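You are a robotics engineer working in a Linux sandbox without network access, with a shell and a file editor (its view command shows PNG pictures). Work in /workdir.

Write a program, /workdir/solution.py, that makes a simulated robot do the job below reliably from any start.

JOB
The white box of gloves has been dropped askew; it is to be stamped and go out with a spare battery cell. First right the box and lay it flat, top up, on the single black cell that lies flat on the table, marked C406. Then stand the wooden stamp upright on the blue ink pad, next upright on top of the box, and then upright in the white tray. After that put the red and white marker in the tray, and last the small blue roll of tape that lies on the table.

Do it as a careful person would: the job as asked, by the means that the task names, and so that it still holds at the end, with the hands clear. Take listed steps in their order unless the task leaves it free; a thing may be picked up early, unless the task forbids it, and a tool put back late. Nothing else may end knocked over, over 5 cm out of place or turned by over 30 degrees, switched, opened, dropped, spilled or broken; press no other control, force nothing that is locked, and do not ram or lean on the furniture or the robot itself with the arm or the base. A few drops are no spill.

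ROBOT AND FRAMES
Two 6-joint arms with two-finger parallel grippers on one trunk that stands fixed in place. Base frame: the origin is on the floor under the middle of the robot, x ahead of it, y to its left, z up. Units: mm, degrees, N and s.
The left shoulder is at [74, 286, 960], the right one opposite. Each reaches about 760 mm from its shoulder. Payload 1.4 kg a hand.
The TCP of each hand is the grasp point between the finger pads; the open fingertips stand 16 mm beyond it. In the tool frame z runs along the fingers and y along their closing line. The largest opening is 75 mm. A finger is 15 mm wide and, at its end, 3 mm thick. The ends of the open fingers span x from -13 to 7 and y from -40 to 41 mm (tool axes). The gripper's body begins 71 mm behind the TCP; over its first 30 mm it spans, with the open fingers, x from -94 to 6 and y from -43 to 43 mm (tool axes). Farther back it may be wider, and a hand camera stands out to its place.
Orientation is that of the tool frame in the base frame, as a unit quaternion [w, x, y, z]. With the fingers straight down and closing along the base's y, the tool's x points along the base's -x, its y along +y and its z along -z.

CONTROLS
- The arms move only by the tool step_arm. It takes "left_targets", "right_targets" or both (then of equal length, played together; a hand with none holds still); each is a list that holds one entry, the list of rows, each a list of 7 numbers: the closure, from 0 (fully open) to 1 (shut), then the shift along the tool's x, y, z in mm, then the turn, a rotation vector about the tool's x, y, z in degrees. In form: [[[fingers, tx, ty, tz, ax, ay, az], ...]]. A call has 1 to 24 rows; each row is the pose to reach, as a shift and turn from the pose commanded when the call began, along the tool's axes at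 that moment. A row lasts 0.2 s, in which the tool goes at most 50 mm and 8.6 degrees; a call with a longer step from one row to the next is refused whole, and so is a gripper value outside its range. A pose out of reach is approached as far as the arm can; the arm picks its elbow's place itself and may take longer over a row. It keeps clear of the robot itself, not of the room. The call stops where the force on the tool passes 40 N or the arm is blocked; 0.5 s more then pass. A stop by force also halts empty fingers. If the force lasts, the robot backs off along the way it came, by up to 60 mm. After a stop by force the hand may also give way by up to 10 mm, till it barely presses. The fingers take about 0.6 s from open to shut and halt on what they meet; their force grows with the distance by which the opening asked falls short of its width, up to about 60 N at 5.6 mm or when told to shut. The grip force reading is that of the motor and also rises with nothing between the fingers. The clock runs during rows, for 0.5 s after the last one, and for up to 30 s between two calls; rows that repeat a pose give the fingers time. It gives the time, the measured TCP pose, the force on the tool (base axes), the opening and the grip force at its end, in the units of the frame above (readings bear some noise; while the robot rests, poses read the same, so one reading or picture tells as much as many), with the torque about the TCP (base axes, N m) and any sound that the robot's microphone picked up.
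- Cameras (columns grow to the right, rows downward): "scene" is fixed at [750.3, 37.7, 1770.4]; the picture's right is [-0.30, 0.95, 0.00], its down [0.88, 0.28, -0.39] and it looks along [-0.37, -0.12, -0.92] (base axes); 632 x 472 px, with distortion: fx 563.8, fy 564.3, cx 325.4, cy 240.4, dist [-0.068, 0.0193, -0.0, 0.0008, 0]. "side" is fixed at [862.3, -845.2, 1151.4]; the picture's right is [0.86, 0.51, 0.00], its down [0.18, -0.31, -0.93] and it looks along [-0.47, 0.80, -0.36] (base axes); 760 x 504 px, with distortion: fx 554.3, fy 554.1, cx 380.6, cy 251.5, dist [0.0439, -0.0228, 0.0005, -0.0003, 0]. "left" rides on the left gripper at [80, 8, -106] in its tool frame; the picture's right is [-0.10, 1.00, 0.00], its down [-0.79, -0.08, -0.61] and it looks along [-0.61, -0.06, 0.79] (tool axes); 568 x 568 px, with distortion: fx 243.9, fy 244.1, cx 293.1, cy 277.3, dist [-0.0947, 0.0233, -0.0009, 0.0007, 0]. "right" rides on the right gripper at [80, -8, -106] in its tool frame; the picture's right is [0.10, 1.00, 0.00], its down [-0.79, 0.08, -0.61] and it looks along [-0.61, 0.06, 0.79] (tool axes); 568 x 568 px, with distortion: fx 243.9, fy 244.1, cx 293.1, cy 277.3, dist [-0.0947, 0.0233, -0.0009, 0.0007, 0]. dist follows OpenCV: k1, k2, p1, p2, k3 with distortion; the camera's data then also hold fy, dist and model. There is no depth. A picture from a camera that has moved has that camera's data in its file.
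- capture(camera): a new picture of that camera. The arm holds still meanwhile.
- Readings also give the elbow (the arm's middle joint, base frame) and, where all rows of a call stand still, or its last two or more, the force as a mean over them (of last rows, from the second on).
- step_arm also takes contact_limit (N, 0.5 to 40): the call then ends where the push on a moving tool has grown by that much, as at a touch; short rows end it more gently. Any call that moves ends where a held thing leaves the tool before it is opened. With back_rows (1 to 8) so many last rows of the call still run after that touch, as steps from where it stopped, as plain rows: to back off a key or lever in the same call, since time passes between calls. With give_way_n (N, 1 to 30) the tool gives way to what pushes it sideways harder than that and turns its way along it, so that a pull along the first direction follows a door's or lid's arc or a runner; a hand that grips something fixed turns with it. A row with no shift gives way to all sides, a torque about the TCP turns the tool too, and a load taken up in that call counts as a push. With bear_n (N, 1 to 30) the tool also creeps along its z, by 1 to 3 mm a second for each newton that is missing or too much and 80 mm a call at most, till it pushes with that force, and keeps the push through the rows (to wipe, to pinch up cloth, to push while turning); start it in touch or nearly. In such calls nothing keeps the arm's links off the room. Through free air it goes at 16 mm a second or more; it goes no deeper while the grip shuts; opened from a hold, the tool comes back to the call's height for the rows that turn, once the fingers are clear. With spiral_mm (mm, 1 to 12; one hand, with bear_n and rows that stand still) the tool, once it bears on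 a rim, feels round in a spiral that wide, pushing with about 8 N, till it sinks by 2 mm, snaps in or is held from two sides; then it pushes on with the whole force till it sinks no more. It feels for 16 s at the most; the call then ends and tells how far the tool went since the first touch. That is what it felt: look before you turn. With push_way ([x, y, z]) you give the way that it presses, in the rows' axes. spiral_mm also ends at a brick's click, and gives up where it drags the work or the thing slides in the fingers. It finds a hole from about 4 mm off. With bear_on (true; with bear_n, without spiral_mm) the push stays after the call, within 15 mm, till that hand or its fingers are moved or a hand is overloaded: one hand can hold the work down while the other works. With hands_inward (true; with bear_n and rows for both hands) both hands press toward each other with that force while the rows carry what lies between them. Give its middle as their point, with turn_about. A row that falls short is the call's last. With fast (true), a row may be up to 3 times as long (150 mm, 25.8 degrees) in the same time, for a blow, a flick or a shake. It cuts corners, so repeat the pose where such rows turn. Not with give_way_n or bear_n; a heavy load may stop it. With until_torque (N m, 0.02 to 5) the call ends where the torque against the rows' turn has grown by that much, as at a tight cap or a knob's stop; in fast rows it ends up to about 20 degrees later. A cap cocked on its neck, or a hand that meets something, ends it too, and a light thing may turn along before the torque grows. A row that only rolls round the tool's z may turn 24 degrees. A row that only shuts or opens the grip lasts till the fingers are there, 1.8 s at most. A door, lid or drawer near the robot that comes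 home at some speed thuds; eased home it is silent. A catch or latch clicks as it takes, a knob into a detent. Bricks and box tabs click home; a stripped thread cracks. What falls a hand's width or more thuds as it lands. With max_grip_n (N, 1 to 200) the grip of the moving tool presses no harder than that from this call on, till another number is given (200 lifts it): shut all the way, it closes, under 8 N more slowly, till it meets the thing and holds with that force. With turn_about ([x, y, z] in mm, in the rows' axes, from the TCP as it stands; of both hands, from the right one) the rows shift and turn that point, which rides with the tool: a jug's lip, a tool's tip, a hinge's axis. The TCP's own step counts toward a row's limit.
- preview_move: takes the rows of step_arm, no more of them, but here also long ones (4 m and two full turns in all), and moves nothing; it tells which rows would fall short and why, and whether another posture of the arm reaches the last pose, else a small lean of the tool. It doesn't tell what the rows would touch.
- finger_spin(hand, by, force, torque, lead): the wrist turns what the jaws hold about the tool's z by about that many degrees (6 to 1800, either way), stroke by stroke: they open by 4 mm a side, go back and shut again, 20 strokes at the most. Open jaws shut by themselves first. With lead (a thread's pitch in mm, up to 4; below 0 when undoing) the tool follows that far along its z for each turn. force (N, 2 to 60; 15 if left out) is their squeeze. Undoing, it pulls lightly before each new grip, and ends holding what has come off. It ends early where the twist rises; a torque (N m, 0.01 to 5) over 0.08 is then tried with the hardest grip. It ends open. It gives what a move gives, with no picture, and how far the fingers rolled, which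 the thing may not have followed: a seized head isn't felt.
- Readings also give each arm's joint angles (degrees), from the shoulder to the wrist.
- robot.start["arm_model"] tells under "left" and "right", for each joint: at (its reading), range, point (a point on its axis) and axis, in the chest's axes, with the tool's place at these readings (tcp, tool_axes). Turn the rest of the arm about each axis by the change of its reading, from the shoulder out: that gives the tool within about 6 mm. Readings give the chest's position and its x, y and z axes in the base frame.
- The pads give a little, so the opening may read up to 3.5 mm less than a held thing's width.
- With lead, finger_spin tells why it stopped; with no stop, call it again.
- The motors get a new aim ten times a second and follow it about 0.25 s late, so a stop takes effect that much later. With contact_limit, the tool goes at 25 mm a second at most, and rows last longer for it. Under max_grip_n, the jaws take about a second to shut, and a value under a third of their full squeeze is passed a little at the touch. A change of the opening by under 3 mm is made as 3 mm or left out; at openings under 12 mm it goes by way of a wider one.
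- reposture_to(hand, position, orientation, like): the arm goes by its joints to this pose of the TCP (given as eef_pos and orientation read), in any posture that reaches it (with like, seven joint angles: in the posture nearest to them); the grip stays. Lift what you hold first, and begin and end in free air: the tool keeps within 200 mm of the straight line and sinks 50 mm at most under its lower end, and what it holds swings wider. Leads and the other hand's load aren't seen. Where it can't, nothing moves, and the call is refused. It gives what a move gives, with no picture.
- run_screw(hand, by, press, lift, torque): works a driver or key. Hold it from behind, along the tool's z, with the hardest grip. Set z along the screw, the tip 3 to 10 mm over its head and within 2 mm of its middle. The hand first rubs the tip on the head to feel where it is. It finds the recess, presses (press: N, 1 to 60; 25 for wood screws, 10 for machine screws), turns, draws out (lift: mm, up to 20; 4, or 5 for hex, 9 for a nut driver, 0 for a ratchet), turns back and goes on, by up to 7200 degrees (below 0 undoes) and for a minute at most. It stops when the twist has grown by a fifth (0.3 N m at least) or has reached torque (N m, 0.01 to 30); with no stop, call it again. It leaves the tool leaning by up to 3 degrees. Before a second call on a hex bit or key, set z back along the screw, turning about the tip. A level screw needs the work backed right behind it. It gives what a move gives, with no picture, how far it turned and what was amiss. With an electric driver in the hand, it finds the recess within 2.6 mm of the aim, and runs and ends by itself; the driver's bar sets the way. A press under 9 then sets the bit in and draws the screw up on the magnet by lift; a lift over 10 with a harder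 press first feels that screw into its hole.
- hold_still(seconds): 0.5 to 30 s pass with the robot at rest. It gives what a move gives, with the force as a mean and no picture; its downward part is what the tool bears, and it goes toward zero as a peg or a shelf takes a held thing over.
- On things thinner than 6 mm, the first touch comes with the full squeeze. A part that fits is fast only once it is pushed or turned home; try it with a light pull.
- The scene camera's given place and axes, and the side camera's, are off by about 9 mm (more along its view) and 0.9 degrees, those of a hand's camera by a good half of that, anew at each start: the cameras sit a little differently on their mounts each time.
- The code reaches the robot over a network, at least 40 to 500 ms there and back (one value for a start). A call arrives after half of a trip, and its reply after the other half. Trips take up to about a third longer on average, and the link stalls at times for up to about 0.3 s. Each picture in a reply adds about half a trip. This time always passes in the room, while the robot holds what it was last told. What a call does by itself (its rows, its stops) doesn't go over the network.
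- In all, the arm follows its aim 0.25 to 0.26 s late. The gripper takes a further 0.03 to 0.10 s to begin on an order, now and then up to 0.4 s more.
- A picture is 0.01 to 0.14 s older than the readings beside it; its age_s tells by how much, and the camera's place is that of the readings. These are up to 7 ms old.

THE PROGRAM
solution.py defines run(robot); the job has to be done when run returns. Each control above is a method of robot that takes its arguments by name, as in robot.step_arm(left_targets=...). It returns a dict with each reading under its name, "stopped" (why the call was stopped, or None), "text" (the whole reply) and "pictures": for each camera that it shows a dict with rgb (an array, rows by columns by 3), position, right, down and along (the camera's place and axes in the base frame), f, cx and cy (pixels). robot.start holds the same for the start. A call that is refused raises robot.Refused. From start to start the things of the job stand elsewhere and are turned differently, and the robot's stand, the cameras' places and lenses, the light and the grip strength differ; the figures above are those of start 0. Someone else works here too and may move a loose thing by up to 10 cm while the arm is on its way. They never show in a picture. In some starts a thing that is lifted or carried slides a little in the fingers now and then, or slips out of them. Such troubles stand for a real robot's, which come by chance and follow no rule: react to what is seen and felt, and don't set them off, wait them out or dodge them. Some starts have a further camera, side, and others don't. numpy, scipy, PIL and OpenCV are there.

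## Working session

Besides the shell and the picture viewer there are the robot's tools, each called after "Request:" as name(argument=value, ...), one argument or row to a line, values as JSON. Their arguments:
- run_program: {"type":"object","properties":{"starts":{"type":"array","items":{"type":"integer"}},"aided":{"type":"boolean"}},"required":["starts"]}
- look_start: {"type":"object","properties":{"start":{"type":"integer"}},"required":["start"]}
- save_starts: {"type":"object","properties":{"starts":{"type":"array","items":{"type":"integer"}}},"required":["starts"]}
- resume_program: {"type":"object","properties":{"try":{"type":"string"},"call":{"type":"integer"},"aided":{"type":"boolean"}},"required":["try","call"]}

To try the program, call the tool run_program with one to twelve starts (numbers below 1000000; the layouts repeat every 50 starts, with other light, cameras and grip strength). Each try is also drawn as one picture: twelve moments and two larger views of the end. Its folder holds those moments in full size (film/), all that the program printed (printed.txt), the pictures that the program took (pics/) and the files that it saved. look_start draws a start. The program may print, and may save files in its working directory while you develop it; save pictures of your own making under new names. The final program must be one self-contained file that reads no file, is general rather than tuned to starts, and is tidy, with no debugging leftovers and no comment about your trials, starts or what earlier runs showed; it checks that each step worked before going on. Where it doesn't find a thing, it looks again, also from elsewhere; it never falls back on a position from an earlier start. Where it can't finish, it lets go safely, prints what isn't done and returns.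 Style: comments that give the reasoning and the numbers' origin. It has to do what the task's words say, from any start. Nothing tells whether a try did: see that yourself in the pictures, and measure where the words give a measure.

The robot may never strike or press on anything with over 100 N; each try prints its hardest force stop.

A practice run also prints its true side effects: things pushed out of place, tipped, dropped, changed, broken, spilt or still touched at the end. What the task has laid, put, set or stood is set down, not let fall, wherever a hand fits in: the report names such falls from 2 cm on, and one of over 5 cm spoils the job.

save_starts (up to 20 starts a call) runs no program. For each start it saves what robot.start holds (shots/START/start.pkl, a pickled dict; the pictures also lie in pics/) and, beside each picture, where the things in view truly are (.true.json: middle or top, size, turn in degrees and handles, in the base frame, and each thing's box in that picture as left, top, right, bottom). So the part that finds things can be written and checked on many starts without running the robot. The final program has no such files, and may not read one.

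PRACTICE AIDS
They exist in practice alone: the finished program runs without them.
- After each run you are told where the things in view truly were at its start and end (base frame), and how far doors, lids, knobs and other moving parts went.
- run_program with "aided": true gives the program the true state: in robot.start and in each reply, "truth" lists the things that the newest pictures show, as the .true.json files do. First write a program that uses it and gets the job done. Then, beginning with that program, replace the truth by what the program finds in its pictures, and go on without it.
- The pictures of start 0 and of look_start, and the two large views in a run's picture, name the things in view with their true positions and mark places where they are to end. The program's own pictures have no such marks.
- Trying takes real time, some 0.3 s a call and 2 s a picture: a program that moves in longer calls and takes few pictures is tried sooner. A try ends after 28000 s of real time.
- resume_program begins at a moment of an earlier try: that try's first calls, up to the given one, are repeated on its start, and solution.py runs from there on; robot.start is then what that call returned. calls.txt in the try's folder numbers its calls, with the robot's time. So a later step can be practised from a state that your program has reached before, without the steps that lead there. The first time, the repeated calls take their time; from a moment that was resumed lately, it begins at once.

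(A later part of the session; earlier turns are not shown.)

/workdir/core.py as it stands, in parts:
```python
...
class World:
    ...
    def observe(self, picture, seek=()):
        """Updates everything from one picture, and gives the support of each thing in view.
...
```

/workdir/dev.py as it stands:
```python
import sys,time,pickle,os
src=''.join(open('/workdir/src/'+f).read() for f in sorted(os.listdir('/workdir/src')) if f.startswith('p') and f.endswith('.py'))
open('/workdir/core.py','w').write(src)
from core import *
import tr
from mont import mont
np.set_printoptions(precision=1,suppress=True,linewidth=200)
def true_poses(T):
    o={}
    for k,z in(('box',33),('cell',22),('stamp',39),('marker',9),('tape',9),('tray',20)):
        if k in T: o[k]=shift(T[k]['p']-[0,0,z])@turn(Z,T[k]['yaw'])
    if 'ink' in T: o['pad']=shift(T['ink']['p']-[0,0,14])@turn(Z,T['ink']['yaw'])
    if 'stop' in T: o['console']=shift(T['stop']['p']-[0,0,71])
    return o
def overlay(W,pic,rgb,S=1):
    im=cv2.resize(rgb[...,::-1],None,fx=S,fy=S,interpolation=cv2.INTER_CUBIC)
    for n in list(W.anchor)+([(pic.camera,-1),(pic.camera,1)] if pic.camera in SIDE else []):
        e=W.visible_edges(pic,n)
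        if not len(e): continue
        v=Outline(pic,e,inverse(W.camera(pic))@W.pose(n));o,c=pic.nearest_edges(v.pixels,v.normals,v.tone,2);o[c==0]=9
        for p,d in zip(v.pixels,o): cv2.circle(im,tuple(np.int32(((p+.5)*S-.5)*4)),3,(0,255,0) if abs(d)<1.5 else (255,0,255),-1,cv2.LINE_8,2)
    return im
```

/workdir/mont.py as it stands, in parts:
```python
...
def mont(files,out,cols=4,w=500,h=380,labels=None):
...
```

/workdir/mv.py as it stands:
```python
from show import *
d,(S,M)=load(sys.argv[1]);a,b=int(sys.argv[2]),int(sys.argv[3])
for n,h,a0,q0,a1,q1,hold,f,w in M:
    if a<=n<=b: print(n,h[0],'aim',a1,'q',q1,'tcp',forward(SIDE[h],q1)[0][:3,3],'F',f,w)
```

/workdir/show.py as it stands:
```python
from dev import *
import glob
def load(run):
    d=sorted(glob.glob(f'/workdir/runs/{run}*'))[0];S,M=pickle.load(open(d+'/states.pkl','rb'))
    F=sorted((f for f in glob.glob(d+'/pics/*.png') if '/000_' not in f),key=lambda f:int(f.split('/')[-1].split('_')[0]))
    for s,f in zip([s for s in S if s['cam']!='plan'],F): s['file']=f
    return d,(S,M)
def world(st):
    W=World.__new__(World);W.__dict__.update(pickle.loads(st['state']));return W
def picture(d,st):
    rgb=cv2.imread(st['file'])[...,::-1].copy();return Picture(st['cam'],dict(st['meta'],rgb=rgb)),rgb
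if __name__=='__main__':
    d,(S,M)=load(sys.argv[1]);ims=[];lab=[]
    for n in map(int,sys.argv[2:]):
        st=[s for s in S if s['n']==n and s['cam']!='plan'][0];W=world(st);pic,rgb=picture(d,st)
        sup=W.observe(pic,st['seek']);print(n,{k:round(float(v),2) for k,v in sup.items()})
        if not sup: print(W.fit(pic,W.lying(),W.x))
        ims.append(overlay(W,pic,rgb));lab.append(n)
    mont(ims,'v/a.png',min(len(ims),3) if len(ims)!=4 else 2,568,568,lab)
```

```bash
cd /workdir; awk -F'[][]' '$2>=54 && $2<=95' runs/024_start5/log.txt | cut -c1-190; python mv.py 024_start5 74 93 | cut -c1-190
```

```text
[57] look left 1.3s box96 mar92 tap100 tra95  d 3.0 1.3 err 
[58]  bring 1 miss [ 0.3 -1.2  0.9] 0.8 z 793
[59] look left 1.1s box96 mar100 tap100 tra77  d 2.4 0.2 err 
[60]  bring 1 miss [-0.7  0.5  0.8] 0.3 z 793
[61] look left 1.2s box96 mar100 tap100 tra79  d 1.1 0.1 err mar6
[62]  bring 1 miss [-0.  -0.4  0.8] 0.5 z 794
[63] look left 1.3s box94 mar100 tap99 tra96  d 0.6 0.5 err mar16
[65]  bring 2 miss [-1.3 -0.1  0.1] 0.4 z 794
[67] look left 0.7s box93 mar80 tap92 tra96  d 0.7 0.3 err mar24
[69]  bring 1 miss [ 1.3 -0.7  1.9] 0.5 z 848
[70] look left 3.0s mar54 tra75 box93  d 2.8 1.1 err mar24 held box (array([504., -27., 851.]), -84.0, 5) est tilt 4 w 65.8
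[73] look scene 1.4s pad99 sta98 mar91 tap100 cel90 tra83 box97 MOVED ['marker'] d 0.0 0.0 err  held box (array([ 559., -232.,  846.]), -119.0, 0) est tilt 1 w 65.8
[74] look left 0.9s cel94 tra77 box94  d 1.2 1.1 err  held box (array([ 559., -232.,  846.]), -119.0, 0) est tilt 2 w 65.8
[75]  bring 1 miss [ 0.7 -0.6  0.8] 0.3 z 843
[76] look left 0.6s cel93 tra80 box95  d 3.9 0.4 err box5 held box (array([ 560., -234.,  841.]), -119.0, 2) est tilt 0 w 65.8
[77]  bring 1 miss [2.  0.6 1.5] 0.8 z 820
[78] look left 1.1s cel92 tra75 box92  d 2.3 0.5 err box5 held box (array([ 562., -235.,  818.]), -119.0, 3) est tilt 1 w 65.8
[80]  bring 2 miss [ 0.9  0.1 12.1] 2.4 z 808
[83] look left 0.9s cel95 tra74 box94  d 3.6 1.4 err  held box (array([ 560., -236.,  827.]), -118.0, 8) est tilt 6 w 65.8
[86] look left 1.2s box96 cel100 tra80  d 12.4 0.5 err box4
[86] PLAN stamp pad 0.3s (1.4, 'left', 82, array([ 8. ,  8. , 44.5]), array([0., 0.]), 0)
[89] TEXT stopped in row 8 (left hand): the held thing left the tool; the commanded pose is now the measured one ['stopped in row 8 (left hand): the held thing left the tool; the commanded p
[89] PRINT Trying again: the left arm fell short (stopped in row 8 (left hand): the held thing left the tool; the commanded pose is now the measured one).
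[94] look scene 1.3s box5 pad99 sta99 mar100 tap100 cel87 tra90  d 0.0 0.0 err box243
[94] PLAN stamp pad 0.3s (1.6, 'right', 82, array([ 8. ,  8. , 44.5]), array([0., 0.]), 0)
75 l aim [ 56.7  74.9  66.4 -57.7 130.7 -81.6] q [ 56.8  76.3  68.  -50.9 130.7 -82.1] tcp [ 528.4 -157.2  842.5] F [-0.1, 0.2, -2.9] 65.8
77 l aim [ 56.3  80.1  61.9 -58.5 130.4 -80.7] q [ 56.5  81.3  63.8 -52.1 130.4 -81.7] tcp [ 531.8 -157.9  818. ] F [-3.8, 5.1, -0.1] 65.8
79 l aim [ 56.8  82.7  59.2 -57.4 131.1 -81.5] q [ 56.8  82.8  61.4 -52.3 131.7 -82.2] tcp [ 531.6 -159.7  818.2] F [-8.4, 11.9, 4.1] 65.8
80 l aim [ 56.4  83.4  59.8 -56.8 129.5 -80.7] q [ 56.7  83.1  61.4 -53.1 131.4 -81.9] tcp [ 532.  -159.7  817.3] F [-6.9, 7.6, 3.7] 65.8
81 l aim [ 57.2  88.5  59.9 -57.3 129.9 -85.5] q [ 57.2  86.   59.6 -59.4 131.5 -85.5] tcp [ 526.9 -161.5  817.6] F [-3.7, 4.2, 8.7] 65.5
82 l aim [ 57.2  86.   59.4 -58.6 131.3 -85. ] q [ 57.2  86.   59.4 -59.5 131.7 -85.4] tcp [ 527.3 -160.8  818.8] F [-3.6, 5.0, 3.0] 65.8
84 l aim [ 57.2  86.   59.4 -58.6 131.3 -85. ] q [ 57.3  85.8  59.5 -60.2 131.7 -85.2] tcp [ 527.2 -161.4  823. ] F [-2.5, 2.6, 0.6] 74.9
85 l aim [ 59.4  79.2  74.1 -67.6 133.8 -85.4] q [ 59.2  80.5  74.4 -65.5 133.1 -84.9] tcp [ 494.8 -144.1  804.9] F [4.3, -5.3, -5.1] 74.9
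87 l aim [ 59.4  79.2  74.1 -67.6 133.8 -85.4] q [ 59.2  80.6  74.4 -65.3 133.2 -85.2] tcp [ 494.1 -143.9  803.3] F [3.2, -2.8, -0.4] 64.5
88 l aim [ 59.2  66.8  82.2 -61.8 133.4 -85.1] q [ 59.1  69.8  83.3 -55.9 133.1 -85.2] tcp [ 491.  -136.6  835.8] F [3.0, -4.2, -8.4] 64.5
89 l aim [ 45.6  41.4  98.4 -35.1 136.5 -39.1] q [ 45.6  41.4  98.4 -35.1 136.5 -39.1] tcp [546.4   2.7 933.9] F [-0.8, -1.2, 0.6] 55.9
90 l aim [ 45.6  29.   85.  -10.  136.5 -39.1] q [ 45.5  29.7  85.7 -10.6 136.5 -39.2] tcp [ 546.5    4.  1062.3] F [-0.7, 0.7, -3.6] 55.9
92 l aim [-60.2   8.8  39.8  85.3  89.7   0.3] q [-60.1   8.2  41.3  84.4  90.1   0.4] tcp [ 233.   601.4 1227.7] F [-1.2, -2.5, -7.1] 55.9
93 l aim [-59.8  20.8  80.3  79.7  89.8  -0.4] q [-60.2  19.7  81.   79.4  89.6  -0.3] tcp [218.2 574.1 981.9] F [1.0, 3.2, 1.6] 55.9
```

```bash
cd /workdir; export OMP_NUM_THREADS=1; python show.py 024_start5 63 67 73 82 85 94 | cut -c1-150
```

```text
63 {'box': 0.94, 'marker': 1.0, 'tape': 0.99, 'tray': 0.96}
67 {'box': 0.93, 'marker': 0.8, 'tape': 0.92, 'tray': 0.96}
73 {'pad': 0.99, 'stamp': 0.98, 'marker': 0.91, 'tape': 1.0, 'cell': 0.9, 'tray': 0.83, 'box': 0.97}Traceback (most recent call last):
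  File "/workdir/show.py", line 15, in <module>
    st=[s for s in S if s['n']==n and s['cam']!='plan'][0];W=world(st);pic,rgb=picture(d,st)
       ~~~~~~~~~~~~~~~~~~~~~~~~~~~~~~~~~~~~~~~~~~~~~~~~^^^
IndexError: list index out of range
```

```bash
cd /workdir; export OMP_NUM_THREADS=1; python show.py 024_start5 63 67 78 83 86 94 | cut -c1-150
```

```text
63 {'box': 0.94, 'marker': 1.0, 'tape': 0.99, 'tray': 0.96}
67 {'box': 0.93, 'marker': 0.8, 'tape': 0.92, 'tray': 0.96}
78 {'cell': 0.92, 'tray': 0.75, 'box': 0.92}
83 {'cell': 0.95, 'tray': 0.74, 'box': 0.94}
86 {'box': 0.96, 'cell': 1.0, 'tray': 0.8}
94 {'box': 0.05, 'pad': 0.99, 'stamp': 0.99, 'marker': 1.0, 'tape': 1.0, 'cell': 0.87, 'tray': 0.9}
```

View /workdir/v/a.png

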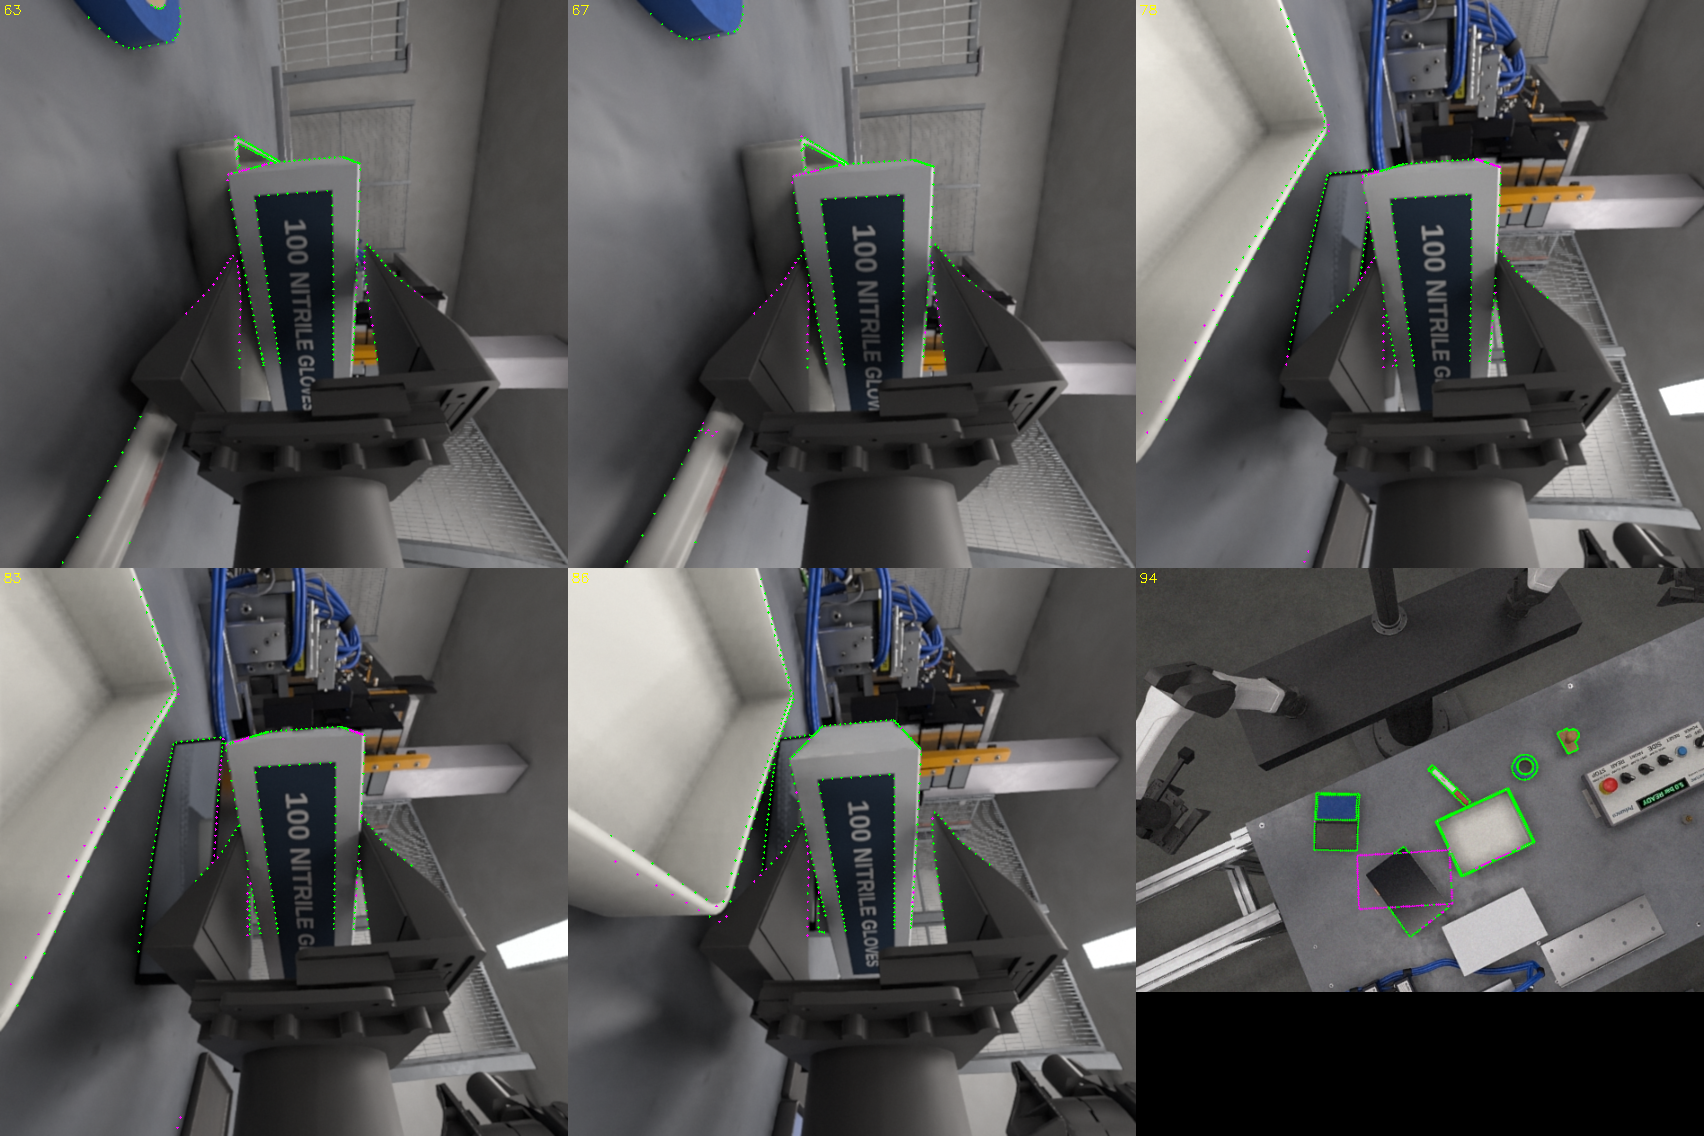

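```bash
cd /workdir; export OMP_NUM_THREADS=1; head -9 runs/024_start30/log.txt | cut -c1-170; python - <<'E'
from show import *
d,(S,M)=load('024_start30');ims=[]
for st in [s for s in S if s['cam']!='plan'][:4]:
    W=world(st);pic,rgb=picture(d,st);W.observe(pic,st['seek']);ims.append(overlay(W,pic,rgb))
mont(ims,'v/a.png',2,568,500)
E
```

```text
[3] look scene 4.8s box100 pad100 sta100 mar89 tap100 cel94 MOVED ['box', 'pad', 'stamp', 'marker', 'tape', 'cell'] d 0.0 0.0 err cel316
[5] look right 1.4s box95 pad97 sta100 mar65 cel74  d 17.7 6.1 err tap4 cel319
[7] look right 1.0s box96 pad90 sta100 mar78 tap66  d 3.9 0.9 err cel320
[9] look right 1.1s box94 pad87 sta100 cel58  d 1.0 0.6 err cel320
[13] look left 2.3s box94 pad86 sta99 mar88 tap100 cel53 tra57 MOVED ['tray'] d 10.4 3.9 err cel321 tra10
[15] look left 18.6s box98 pad86 sta93 cel53 tra34  d 1.3 0.9 err cel321 tra10
[17] look left 9.4s box96 pad90 sta100 cel44 tra27 con66 MOVED ['console'] d 0.9 0.3 err cel322 tra10 con25
[19] PLAN box cell 3.0s (4.7, 'right', 2530, array([-86., -17.,  33.]), array([ 0., -6.]), 40)
[19] BARE box cell 18.2s (4.2, 'right', 2788, array([-86.,  -1.,  33.]), array([ 0., -6.]), 50)
```

View /workdir/v/a.png

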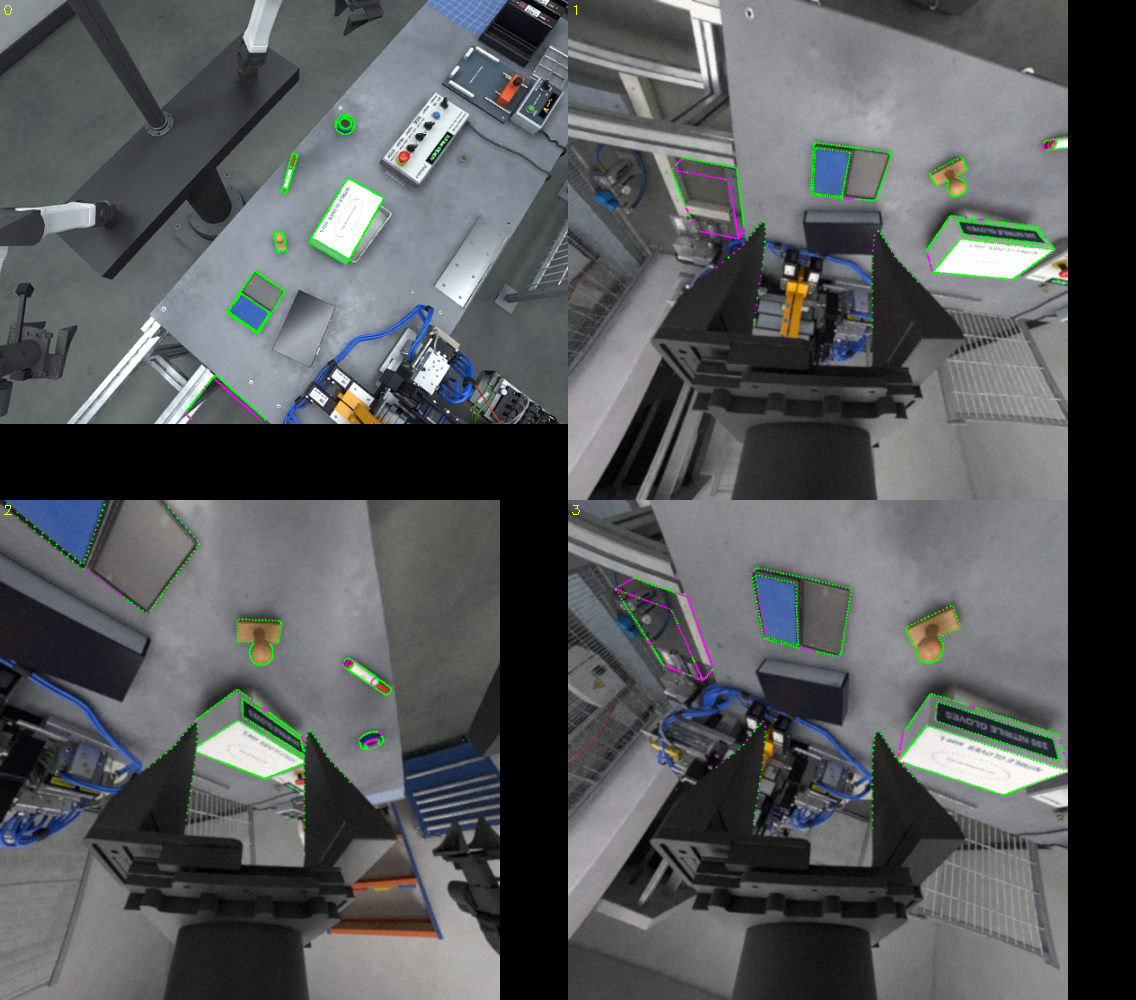

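```bash
cd /workdir; grep -n -i "console\|button" src_v1/p1_geo.py src_v1/p2_see.py | cut -c1-200; cat t2.py | head -30; ls shots | tr '\n' ' '; cat tr.py
```

```text
src_v1/p1_geo.py:260:    # The console is found by its red stop button, 70 mm above the table.
src_v1/p1_geo.py:261:    button = lathe([(56, 21), (63, 21), (68, 13)])
src_v1/p1_geo.py:262:    console = [cuboid((-49, 93), (-29, 323), (0, 42)), cuboid((-18, 70), (-47, -30), (0, 6)),
src_v1/p1_geo.py:271:        'console': Shape(console, [outline(button, RED), outline(console[0], LIGHT, Z)], 1),
src_v1/p1_geo.py:291:# The cell fixture and its hoses are bolted to the same table as the console; these are in the console's frame.
src_v1/p2_see.py:98:BOLTED = [12, 12, .5, .3, .3, 1.5]                # the console is square with the table, which the robot faces
src_v1/p2_see.py:160:        self.fade(name, BOLTED if name == 'console' else error)
from dev import *
ims=[];lab=[]
for s in map(int,sys.argv[1:]):
    st=tr.start(s);W=World(st);TT=true_poses(tr.truth(s));pic=Picture('scene',st['pictures']['scene']);t=time.time();o=[]
    for n in ('box','pad','stamp','marker','tape','console','cell','tray'):
        T=W.search(pic,n,*((W.pose('box')[:3,3],70) if n=='tray' else ()),**(dict(rests=[shift(40*Z)]) if n=='box' else {}))
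        if T is None: o.append(n[:3]+' -');continue
        W.put(n,T,LYING)
        sup=W.fit(pic,[n],False).get(n,-1);T=W.pose(n)
        e=(T-TT[n])[:2,3] if n in TT else None
        if n=='box': e0=e
        d=length(e-e0) if e is not None else -1
        o.append(f'{n[:3]} {sup:.2f} {d:.0f}'+('!' if d>12 else ''))
        if sup<.55: del W.anchor[n]
    print(s,'%.0fs'%(time.time()-t),'|'.join(o),flush=True)
    ims.append(overlay(W,pic,st['pictures']['scene']['rgb'],2));lab.append(s)
mont(ims[:6],'v/a.png',3,640,480,lab)
0 1 10 11 12 13 14 15 16 17 18 19 2 20 21 22 23 24 25 26 27 28 29 3 30 31 32 33 34 35 36 37 38 39 4 5 6 7 8 9 import json,glob,os,pickle,numpy as np
def truth(s):
    th={}
    for f in glob.glob(f'/workdir/shots/{s}/pics/*.true.json'):
        for t in json.load(open(f))['things']:
            if 'top' in t and t['name']!='ink': continue
            th[t['name']]=t
    N={'box':'sealed box of gloves','cell':'battery cell','stamp':'rubber stamp','ink':'ink','marker':'marker pen','tray':'white counting tray','tape':'insulating tape','pad':'ink pad','stop':'red stop button'}
    return {k:dict(p=np.array(th[v].get('centre',th[v].get('top'))),yaw=th[v].get('yaw',0)) for k,v in N.items() if v in th}
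def start(s): return pickle.load(open(f'/workdir/shots/{s}/start.pkl','rb'))
S=sorted(int(x) for x in os.listdir('/workdir/shots'))
```

```bash
cd /workdir && ls && cat mk.sh && wc -l src/*.py harness.py && cat src/p1_geo.py
```

```text
body.py
cal.py
chk.py
core.py
crops.py
dev.py
e1.py
e2.py
e3.py
e4.py
e5.py
e6.py
e7.py
fing.pkl
fing.py
fit0.pkl
fit0.py
fit1.py
fit2.py
fit3.py
fr.py
harness.py
kin.py
lib0.py
mk.sh
mont.py
mv.py
o1.txt
o2.txt
ob.py
pics
prof.py
runs
shape_obs.pkl
shots
show.py
show2.py
solution.py
src
src_v1
st1.py
st2.py
st3.py
start0
summ.py
sweep.pkl
sweep.py
t1.py
t10.py
t11.py
t12.py
t13.py
t14.py
t15.py
t16.py
t17.py
t2.py
t3.py
t4.py
t5.py
t6.py
t7.py
t8.py
t9.py
top.py
tr.py
unwarp.py
v
vis0.py
zoom.py
#!/bin/bash
cd /workdir; cat src/p*.py > core.py
if [ "$1" = final ]; then cp core.py solution.py; else cat core.py harness.py > solution.py; fi
python -c "import ast;ast.parse(open('solution.py').read())"; awk 'length>120{print FILENAME": "FNR" too long"}' src/p*.py
  326 src/p1_geo.py
  495 src/p2_see.py
  320 src/p3_plan.py
  383 src/p4_act.py
   65 harness.py
 1589 total
"""Lays the box of gloves on the cell, stamps it, and clears the stamp, marker and tape into the tray.

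The things are known by shape and colour, and their outlines are fitted to the pictures.
One Kalman filter holds their poses together with the errors of the cameras and of the arms'
readings, so every picture also teaches where the fingers truly are.  Grasps, set-downs and
ways are chosen by trying many of them against a model of the hand and of the table's things.

Units are mm and degrees.  A pose is a 4 x 4 matrix; most functions take whole arrays of them.
"""
import itertools

import cv2
import numpy as np
from scipy.spatial import ConvexHull
from scipy.spatial.transform import Rotation

X, Y, Z = np.eye(3)


# ---------------------------------------------------------------- poses

def shift(p):
    p = np.asarray(p, float)
    T = np.zeros(p.shape[:-1] + (4, 4)) + np.eye(4)
    T[..., :3, 3] = p
    return T


def turn(axis, degrees=1.):
    """The turn by the rotation vector axis * degrees (Rodrigues' formula)."""
    v = np.radians(np.asarray(axis, float) * np.asarray(degrees, float)[..., None])
    a = np.linalg.norm(v, axis=-1)[..., None, None] / np.pi
    K = np.cross(np.eye(3), v[..., None, :])
    T = shift(0 * v)
    T[..., :3, :3] += np.sinc(a) * K + np.sinc(a / 2) ** 2 / 2 * (K @ K)
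    return T


def inverse(T):
    out = shift(-(T[..., None, :3, 3] @ T[..., :3, :3])[..., 0, :])
    out[..., :3, :3] = np.swapaxes(T[..., :3, :3], -1, -2)
    return out


def carry(T, points):
    """Points given in the frame T, in T's parent frame."""
    return points @ np.swapaxes(T[..., :3, :3], -1, -2) + T[..., None, :3, 3]


def nudge(T, step):
    """T shifted by step[:3] and turned about its own origin by step[3:], both in the parent's axes."""
    step = np.asarray(step, float)
    out = turn(step[..., 3:]) @ T
    out[..., :3, 3] = T[..., :3, 3] + step[..., :3]
    return out


def between(A, B):
    """The step for which nudge(A, step) is B."""
    return np.r_[B[:3, 3] - A[:3, 3], Rotation.from_matrix(B[:3, :3] @ A[:3, :3].T).as_rotvec(degrees=True)]


def length(v):
    return np.linalg.norm(v, axis=-1)


def unit(v):
    return v / np.maximum(length(v), 1e-9)[..., None]


def grid(*axes):
    """Every combination of the axes' values, one in a row."""
    return np.array(list(itertools.product(*axes)), float)


def heading(T):
    return np.degrees(np.arctan2(T[..., 1, 0], T[..., 0, 0]))


def lean(T):
    """The angle between the frame's z and the vertical."""
    return np.degrees(np.arccos(np.clip(T[..., 2, 2], -1, 1)))


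# ---------------------------------------------------------------- the arms

# The links and joint ranges are those of robot.start["arm_model"]; the left arm mirrors the right.
SIDE = {'right': 1, 'left': -1}
UPPER_ARM, FOREARM, WRIST_LINK = 264., np.hypot(245, 60), 74.
ELBOW_OFFSET = np.degrees(np.arctan2(60, 245))
TCP_FROM_WRIST = np.array([44., 0, 166.3])
JOINT_MIN = np.array([-148., -88, 2, -88, 2, -118])
JOINT_MAX = np.array([173., 118, 175, 88, 178, 118])
# How the joints' readings trail their aims: degrees for friction, and for each millimetre of the box's lever.
FRICTION = np.array([.25, .8, .25, .3, .3, .35])
SOFTNESS = np.array([0, .0031, .0032, .024, .021, .025])
AHEAD = turn(Y, 90)     # fingers pointing ahead, closing along y, camera below


def arm_base(side):
    return np.array([60., -300. * side, 960.])


def forward(side, q):
    """The tool's pose at joint angles q, and the shoulder, elbow and two wrist points."""
    q = np.moveaxis(np.asarray(q, float), -1, 0)
    swivel = turn(Z, side * q[0])
    points = [arm_base(side) + 20 * swivel[..., :3, 0]]
    for link, angle in ((UPPER_ARM, q[1]), (FOREARM, q[1] + q[2] - ELBOW_OFFSET), (WRIST_LINK, q[1] + q[2] + q[3])):
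        angle = np.radians(angle)[..., None]
        points.append(points[-1] + link * (swivel[..., :3, 0] * np.sin(angle) + Z * np.cos(angle)))
    wrist = swivel @ turn(Y, q[1] + q[2] + q[3] - 90) @ turn(Z, side * (90 - q[4])) @ turn(X, side * q[5])
    return shift(points[-1]) @ wrist @ AHEAD @ shift(TCP_FROM_WRIST), points


def joints_for(side, T):
    """The joint angles for the tool pose T; a pose too far away comes out with the elbow straight."""
    wrist = T[..., :3, 3] - T[..., :3, :3] @ TCP_FROM_WRIST - arm_base(side)
    swivel = np.degrees(np.arctan2(wrist[..., 1], wrist[..., 0]))
    M = turn(Z, -swivel) @ T @ AHEAD.T
    pitch = np.arctan2(-M[..., 2, 0], M[..., 0, 0])
    out = length(wrist[..., :2]) - 20 - WRIST_LINK * np.cos(pitch)
    up = wrist[..., 2] + WRIST_LINK * np.sin(pitch)
    bend = np.arccos(np.clip((out ** 2 + up ** 2 - UPPER_ARM ** 2 - FOREARM ** 2) / (2 * UPPER_ARM * FOREARM), -1, 1))
    shoulder = np.degrees(np.arctan2(out, up) - np.arctan2(FOREARM * np.sin(bend), UPPER_ARM + FOREARM * np.cos(bend)))
    elbow = np.degrees(bend) + ELBOW_OFFSET
    yaw = np.degrees(np.arcsin(np.clip(M[..., 1, 0], -1, 1)))
    roll = np.degrees(np.arctan2(-M[..., 1, 2], M[..., 1, 1]))
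    return np.stack([side * swivel, shoulder, elbow, np.degrees(pitch) + 90 - shoulder - elbow,
                     90 - side * yaw, side * roll], -1)


def joint_room(q):
    """Degrees to the nearest joint limit.  The last 14 degrees of elbow bend give only 4 mm of
    reach, so they don't count, and the rest counts half."""
    return np.minimum(np.minimum(q - JOINT_MIN, JOINT_MAX - q).min(-1), (q[..., 2] - ELBOW_OFFSET - 14) / 2)


def raised(side, q, height):
    """The joint angles for the tool that much higher, and drawn in as far as it takes to keep the elbow bent."""
    inward = -np.arange(0, 200, 5)[:, None] * turn(Z, side * q[0])[:3, 0]
    higher = joints_for(side, shift(height * Z + inward) @ forward(side, q)[0])
    return np.clip(higher[np.argmax(higher[:, 2] > min(q[2], 40) - 1)], JOINT_MIN + 3, JOINT_MAX - 3)


def bending(side, q, hold):
    """The degrees by which the box's weight pulls the joints down; `hold` is the tool's pose in its frame."""
    boxes = forward(side, q[..., None, :] + np.eye(7, 6, -1))[0] @ inverse(hold)[..., None, :, :]
    heights = (boxes @ [0, 0, 33, 1])[..., 2]
    return SOFTNESS * np.degrees(heights[..., :1] - heights[..., 1:])


def tool_pose(hand, reply):
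    """The TCP's pose as a reply reads it."""
    T = shift(reply[hand + '_eef_pos'])
    T[:3, :3] = Rotation.from_quat(np.roll(reply[hand + '_orientation'], -1)).as_matrix()
    return T


# A finger is a pointed plate with a straight edge at x = 8.  Rows: z, the x of its slanting edge,
# its thickness; measured in the hand cameras' pictures.
FINGER = np.array([[16.5, 5, .5], [13.8, -1, 1.2], [10.3, -7.5, 2.5], [-.4, -17.5, 4.3], [-13, -24.7, 6.5],
                   [-32, -37.5, 14.5], [-41, -50, 18.5], [-52, -80, 23.3], [-58, -94, 23.5], [-70, -94, 24]])


def _finger_points():
    points = []
    for z in np.r_[16.5, 12:-71:-8.2]:
        edge, thick = (np.interp(-z, -FINGER[:, 0], FINGER[:, k]) for k in (1, 2))
        for x in np.linspace(edge, 8, int((8 - edge) / 18) + 2):
            points += [(x, 0, z), (x, thick, z)]
    return np.array(points)


FINGER_POINTS = _finger_points()


def arm_balls(side, q):
    """Balls (centres, radii) that cover the gripper's body, its motor and camera, the wrist and the arm."""
    T, (shoulder, elbow, wrist, last) = forward(side, q)
    body = np.vstack([np.c_[grid((-80, -56, -32, -8), (-29, 0, 29), [-86]), np.full(12, 17)],
                      [(-44, 0, z, 32) for z in (-112, -135, -158, -180)], [(-82, y, -107, 20) for y in (-8, 8)],
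                      [(x, -8 * side, -118, 9) for x in (0, 16, 32, 48, 64)], [(88, -8 * side, -116, 19)]])
    across = turn(Z, side * np.asarray(q)[..., 0])[..., :3, 1]
    motor = np.cross(unit(last - wrist), across)      # the wrist's yaw motor stands out this way
    arm = [last + 62 * motor, (last + wrist) / 2 + 20 * motor, wrist]
    arm += [a + (b - a) * k for a, b in ((wrist, elbow), (elbow, shoulder)) for k in np.arange(1, 7) / 6]
    return np.concatenate([carry(T, body[:, :3]), np.stack(arm, -2)], -2), np.r_[body[:, 3], np.full(len(arm), 39)]


# ---------------------------------------------------------------- shapes

# What sets an outline's inside off from its outside.  An outline that is MAYBE_DARK may also be missing.
WOOD, RED, BLUE, LIGHT, DARK, ANY, WHITE, MAYBE_DARK = range(8)


def cuboid(xs, ys, zs):
    return grid(xs, ys, zs)


def lathe(profile, sides=16):
    """Corner points of a round body about z; the profile lists (z, radius)."""
    a = np.arange(sides) * 2 * np.pi / sides
    return np.vstack([np.c_[r * np.cos(a), r * np.sin(a), np.full(sides, z)] for z, r in profile])


class Solid:
    """A convex body: its corners and the planes that bound it."""

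    def __init__(self, corners):
        self.corners = np.asarray(corners, float)
        self.planes = np.unique(ConvexHull(self.corners).equations.round(4), axis=0)

    def entry(self, eye, points):
        """At which fraction of the way from the eye to each point the ray enters (inf: it misses)."""
        height = self.planes[:, :3] @ eye + self.planes[:, 3]
        sink = (eye - points) @ self.planes[:, :3].T
        t = height / np.where(abs(sink) < 1e-9, 1e-9, sink)
        enter, leave = np.where(sink > -1e-9, t, 0).max(1), np.where(sink > -1e-9, np.inf, t).min(1)
        return np.where(enter < leave, enter, np.inf)


def outline(corners, tone, face=None):
    """Samples, at most 5 mm apart, along the edges of a convex body.

    A sample shows when exactly one of the two planes beside it faces the camera, that is on the
    silhouette.  With a face (given by its normal) only that face's edges are taken, and they show
    whenever it does.  Columns: point, direction, both planes, length, tone.
    """
    corners = np.asarray(corners, float)
    hull = ConvexHull(corners)
    rows = []
    for i, k in np.ndindex(hull.neighbors.shape):
        j = hull.neighbors[i, k]
        one, other = hull.equations[i], hull.equations[j]
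        if one[:3] @ other[:3] > .9999 or (j < i if face is None else one[:3] @ face < .99):
            continue
        a, b = corners[np.delete(hull.simplices[i], k)]
        n = int(np.ceil(length(b - a) / 5))
        rows += [np.r_[a + (b - a) * (m + .5) / n, unit(np.cross(one[:3], other[:3])), one,
                       other if face is None else [0, 0, 0, -1], length(b - a) / n, tone] for m in range(n)]
    return np.array(rows)


class Shape:
    """A kind of thing: solids to keep clear of, and outlines to look for.  Its origin is the middle of its foot.

    period: the turn about the vertical after which it looks the same.
    plain: all of one colour, so that no edge shows where it overlaps itself.
    pitch: how closely a search has to try it; thin lines need a fine one.
    falls: the turns into the other ways in which it can lie or lean.
    """

    def __init__(self, solids, outlines, period=180, plain=False, pitch=12, falls=()):
        self.solids = [Solid(s) for s in solids]
        self.corners = np.vstack(solids)
        self.edges = np.vstack(outlines)
        self.period, self.plain, self.pitch = period, plain, pitch
        self.rests = [np.eye(4)]
        for T in falls:
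            low, high = (limit(carry(T, self.corners), 0) for limit in (np.min, np.max))
            self.rests.append(shift(-np.r_[(low + high)[:2] / 2, low[2]]) @ T)


def _shapes():
    """The sizes are the things' own, taken from close pictures."""
    box = cuboid((-107, 107), (-61, 61), (0, 66))
    label = cuboid((-95.5, 95.5), (-61, 61), (13, 52.6))      # printed on one of its long sides
    cell = cuboid((-91, 91), (-58, 58), (0, 45))       # its terminals stand 6 mm out of one long side
    tray = cuboid((-100, 100), (-75, 75), (0, 40))
    walls = [cuboid((-100, 100), (s * 70, s * 75), (0, 40)) for s in (-1, 1)]
    walls += [cuboid((s * 95, s * 100), (-75, 75), (0, 40)) for s in (-1, 1)]
    # The pad's origin is under the ink; its open lid lies flat on the +y side.
    ink, case, lid = (cuboid((-51, 51), (-32, 32), (0, 14.5)), cuboid((-54, 54), (-35.5, 36), (0, 16)),
                      cuboid((-54, 54), (36, 108), (0, 9)))
    foot = cuboid((-30.4, 30.4), (-14.2, 14.2), (6, 16))     # the wood less its rounded edges; the rubber is under it
    neck = lathe([(16, 8.4), (37, 6.8)], 12)
    knob = lathe([(37, 6.8), (55, 13.8), (60.5, 15.4), (69, 14.4), (74.5, 9), (78, 1.5)], 18)
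    cap, barrel, plug = (carry(shift(8.8 * Z) @ turn(Y, 90), lathe([(a, r), (b, r)], 14))
                         for a, b, r in ((20, 66.8, 8.6), (-60.2, 18.7, 8.6), (-68.1, -60.2, 8.3)))
    tape, core = lathe([(0, 31), (19, 31)], 24), lathe([(0, 20.5), (19, 20.5)], 24)
    # The console is found by its red stop button, 70 mm above the table.
    button = lathe([(56, 21), (63, 21), (68, 13)])
    console = [cuboid((-49, 93), (-29, 323), (0, 42)), cuboid((-18, 70), (-47, -30), (0, 6)),
               lathe([(42, 23), (72, 23)], 8), cuboid((-20, 25), (35, 300), (42, 72))]
    return {
        'box': Shape([box], [outline(box, WHITE, Z), outline(box, ANY)]
                     + [outline(label, MAYBE_DARK, face) for face in (Y, -Y)]),
        'pad': Shape([case, lid], [outline(ink, BLUE, Z), outline(np.vstack([case, lid]), DARK)], 360),
        'stamp': Shape([foot, neck, knob], [outline(part, WOOD) for part in (foot, neck, knob)], plain=True,
                       falls=[turn(X, 90), turn(Y, 106)]),
        'marker': Shape([cap, barrel, plug], [outline(cap, RED), outline(barrel, LIGHT), outline(plug, RED)], 360,
                        falls=[turn(Y, 20), turn(Y, -20)]),       # with one end on the tray's rim
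        'tape': Shape([tape], [outline(tape, BLUE), outline(core, LIGHT, Z)], 1, falls=[turn(Y, 40), turn(Y, 90)]),
        'console': Shape(console, [outline(button, RED)], 1),
        'cell': Shape([cell * [1, 1.09, 1]], [outline(cell, DARK), outline(cell, MAYBE_DARK, Z)]),
        'tray': Shape(walls, [outline(tray, LIGHT, Z), outline(tray * [.965, .952, 1], DARK, Z)], pitch=5),
    }


def _finger_shape(sign):
    """A finger, with its origin on its inner face level with the TCP; in parts, as its back is hollow."""
    parts = [np.array([(x, sign * y, z) for z, edge, thick in rows for x, y in ((8, 0), (8, thick), (edge, 0))])
             for rows in (FINGER[:5], FINGER[4:6], FINGER[5:8], FINGER[7:])]
    edges = np.vstack([outline(part, DARK) for part in parts[:2]])
    return Shape(parts, [edges[abs(edges[:, 5]) > .4]], plain=True)     # only the edges that run along it


TABLE_Z = 720.
SHAPES = _shapes()
THINGS = list(SHAPES)
FINGERS = [(hand, sign) for hand in SIDE for sign in (-1, 1)]
PALM = Solid(cuboid((-94, 9), (-45, 45), (-101, -59)))      # the gripper's body with the fingers' slides
SHAPES.update({finger: _finger_shape(finger[1]) for finger in FINGERS})
# The cell fixture and its hoses are bolted to the same table as the console; these are in the console's frame.
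FIXTURE = [Solid(cuboid((190, 600), (-1100, -530), (0, 85))), Solid(cuboid((240, 600), (-1100, -440), (0, 330))),
           Solid(cuboid((285, 600), (-440, -340), (0, 330)))]
# What a thing may come to rest on besides the table: half the length and width of the surface, and its height.
RESTS_ON = {'box': {'tray': (100, 75, 40), 'cell': (91, 58, 45)},
            'stamp': {'tray': (100, 75, 3), 'pad': (55, 36, 14), 'cell': (91, 58, 45), 'box': (107, 61, 66)},
            'marker': {'tray': (100, 75, 3)}, 'tape': {'tray': (100, 75, 3)}}
SMALL = ['stamp', 'marker', 'tape']


def rest_height(name, goal):
    return 0 if goal == 'free spot' else RESTS_ON[name][goal][2]
```

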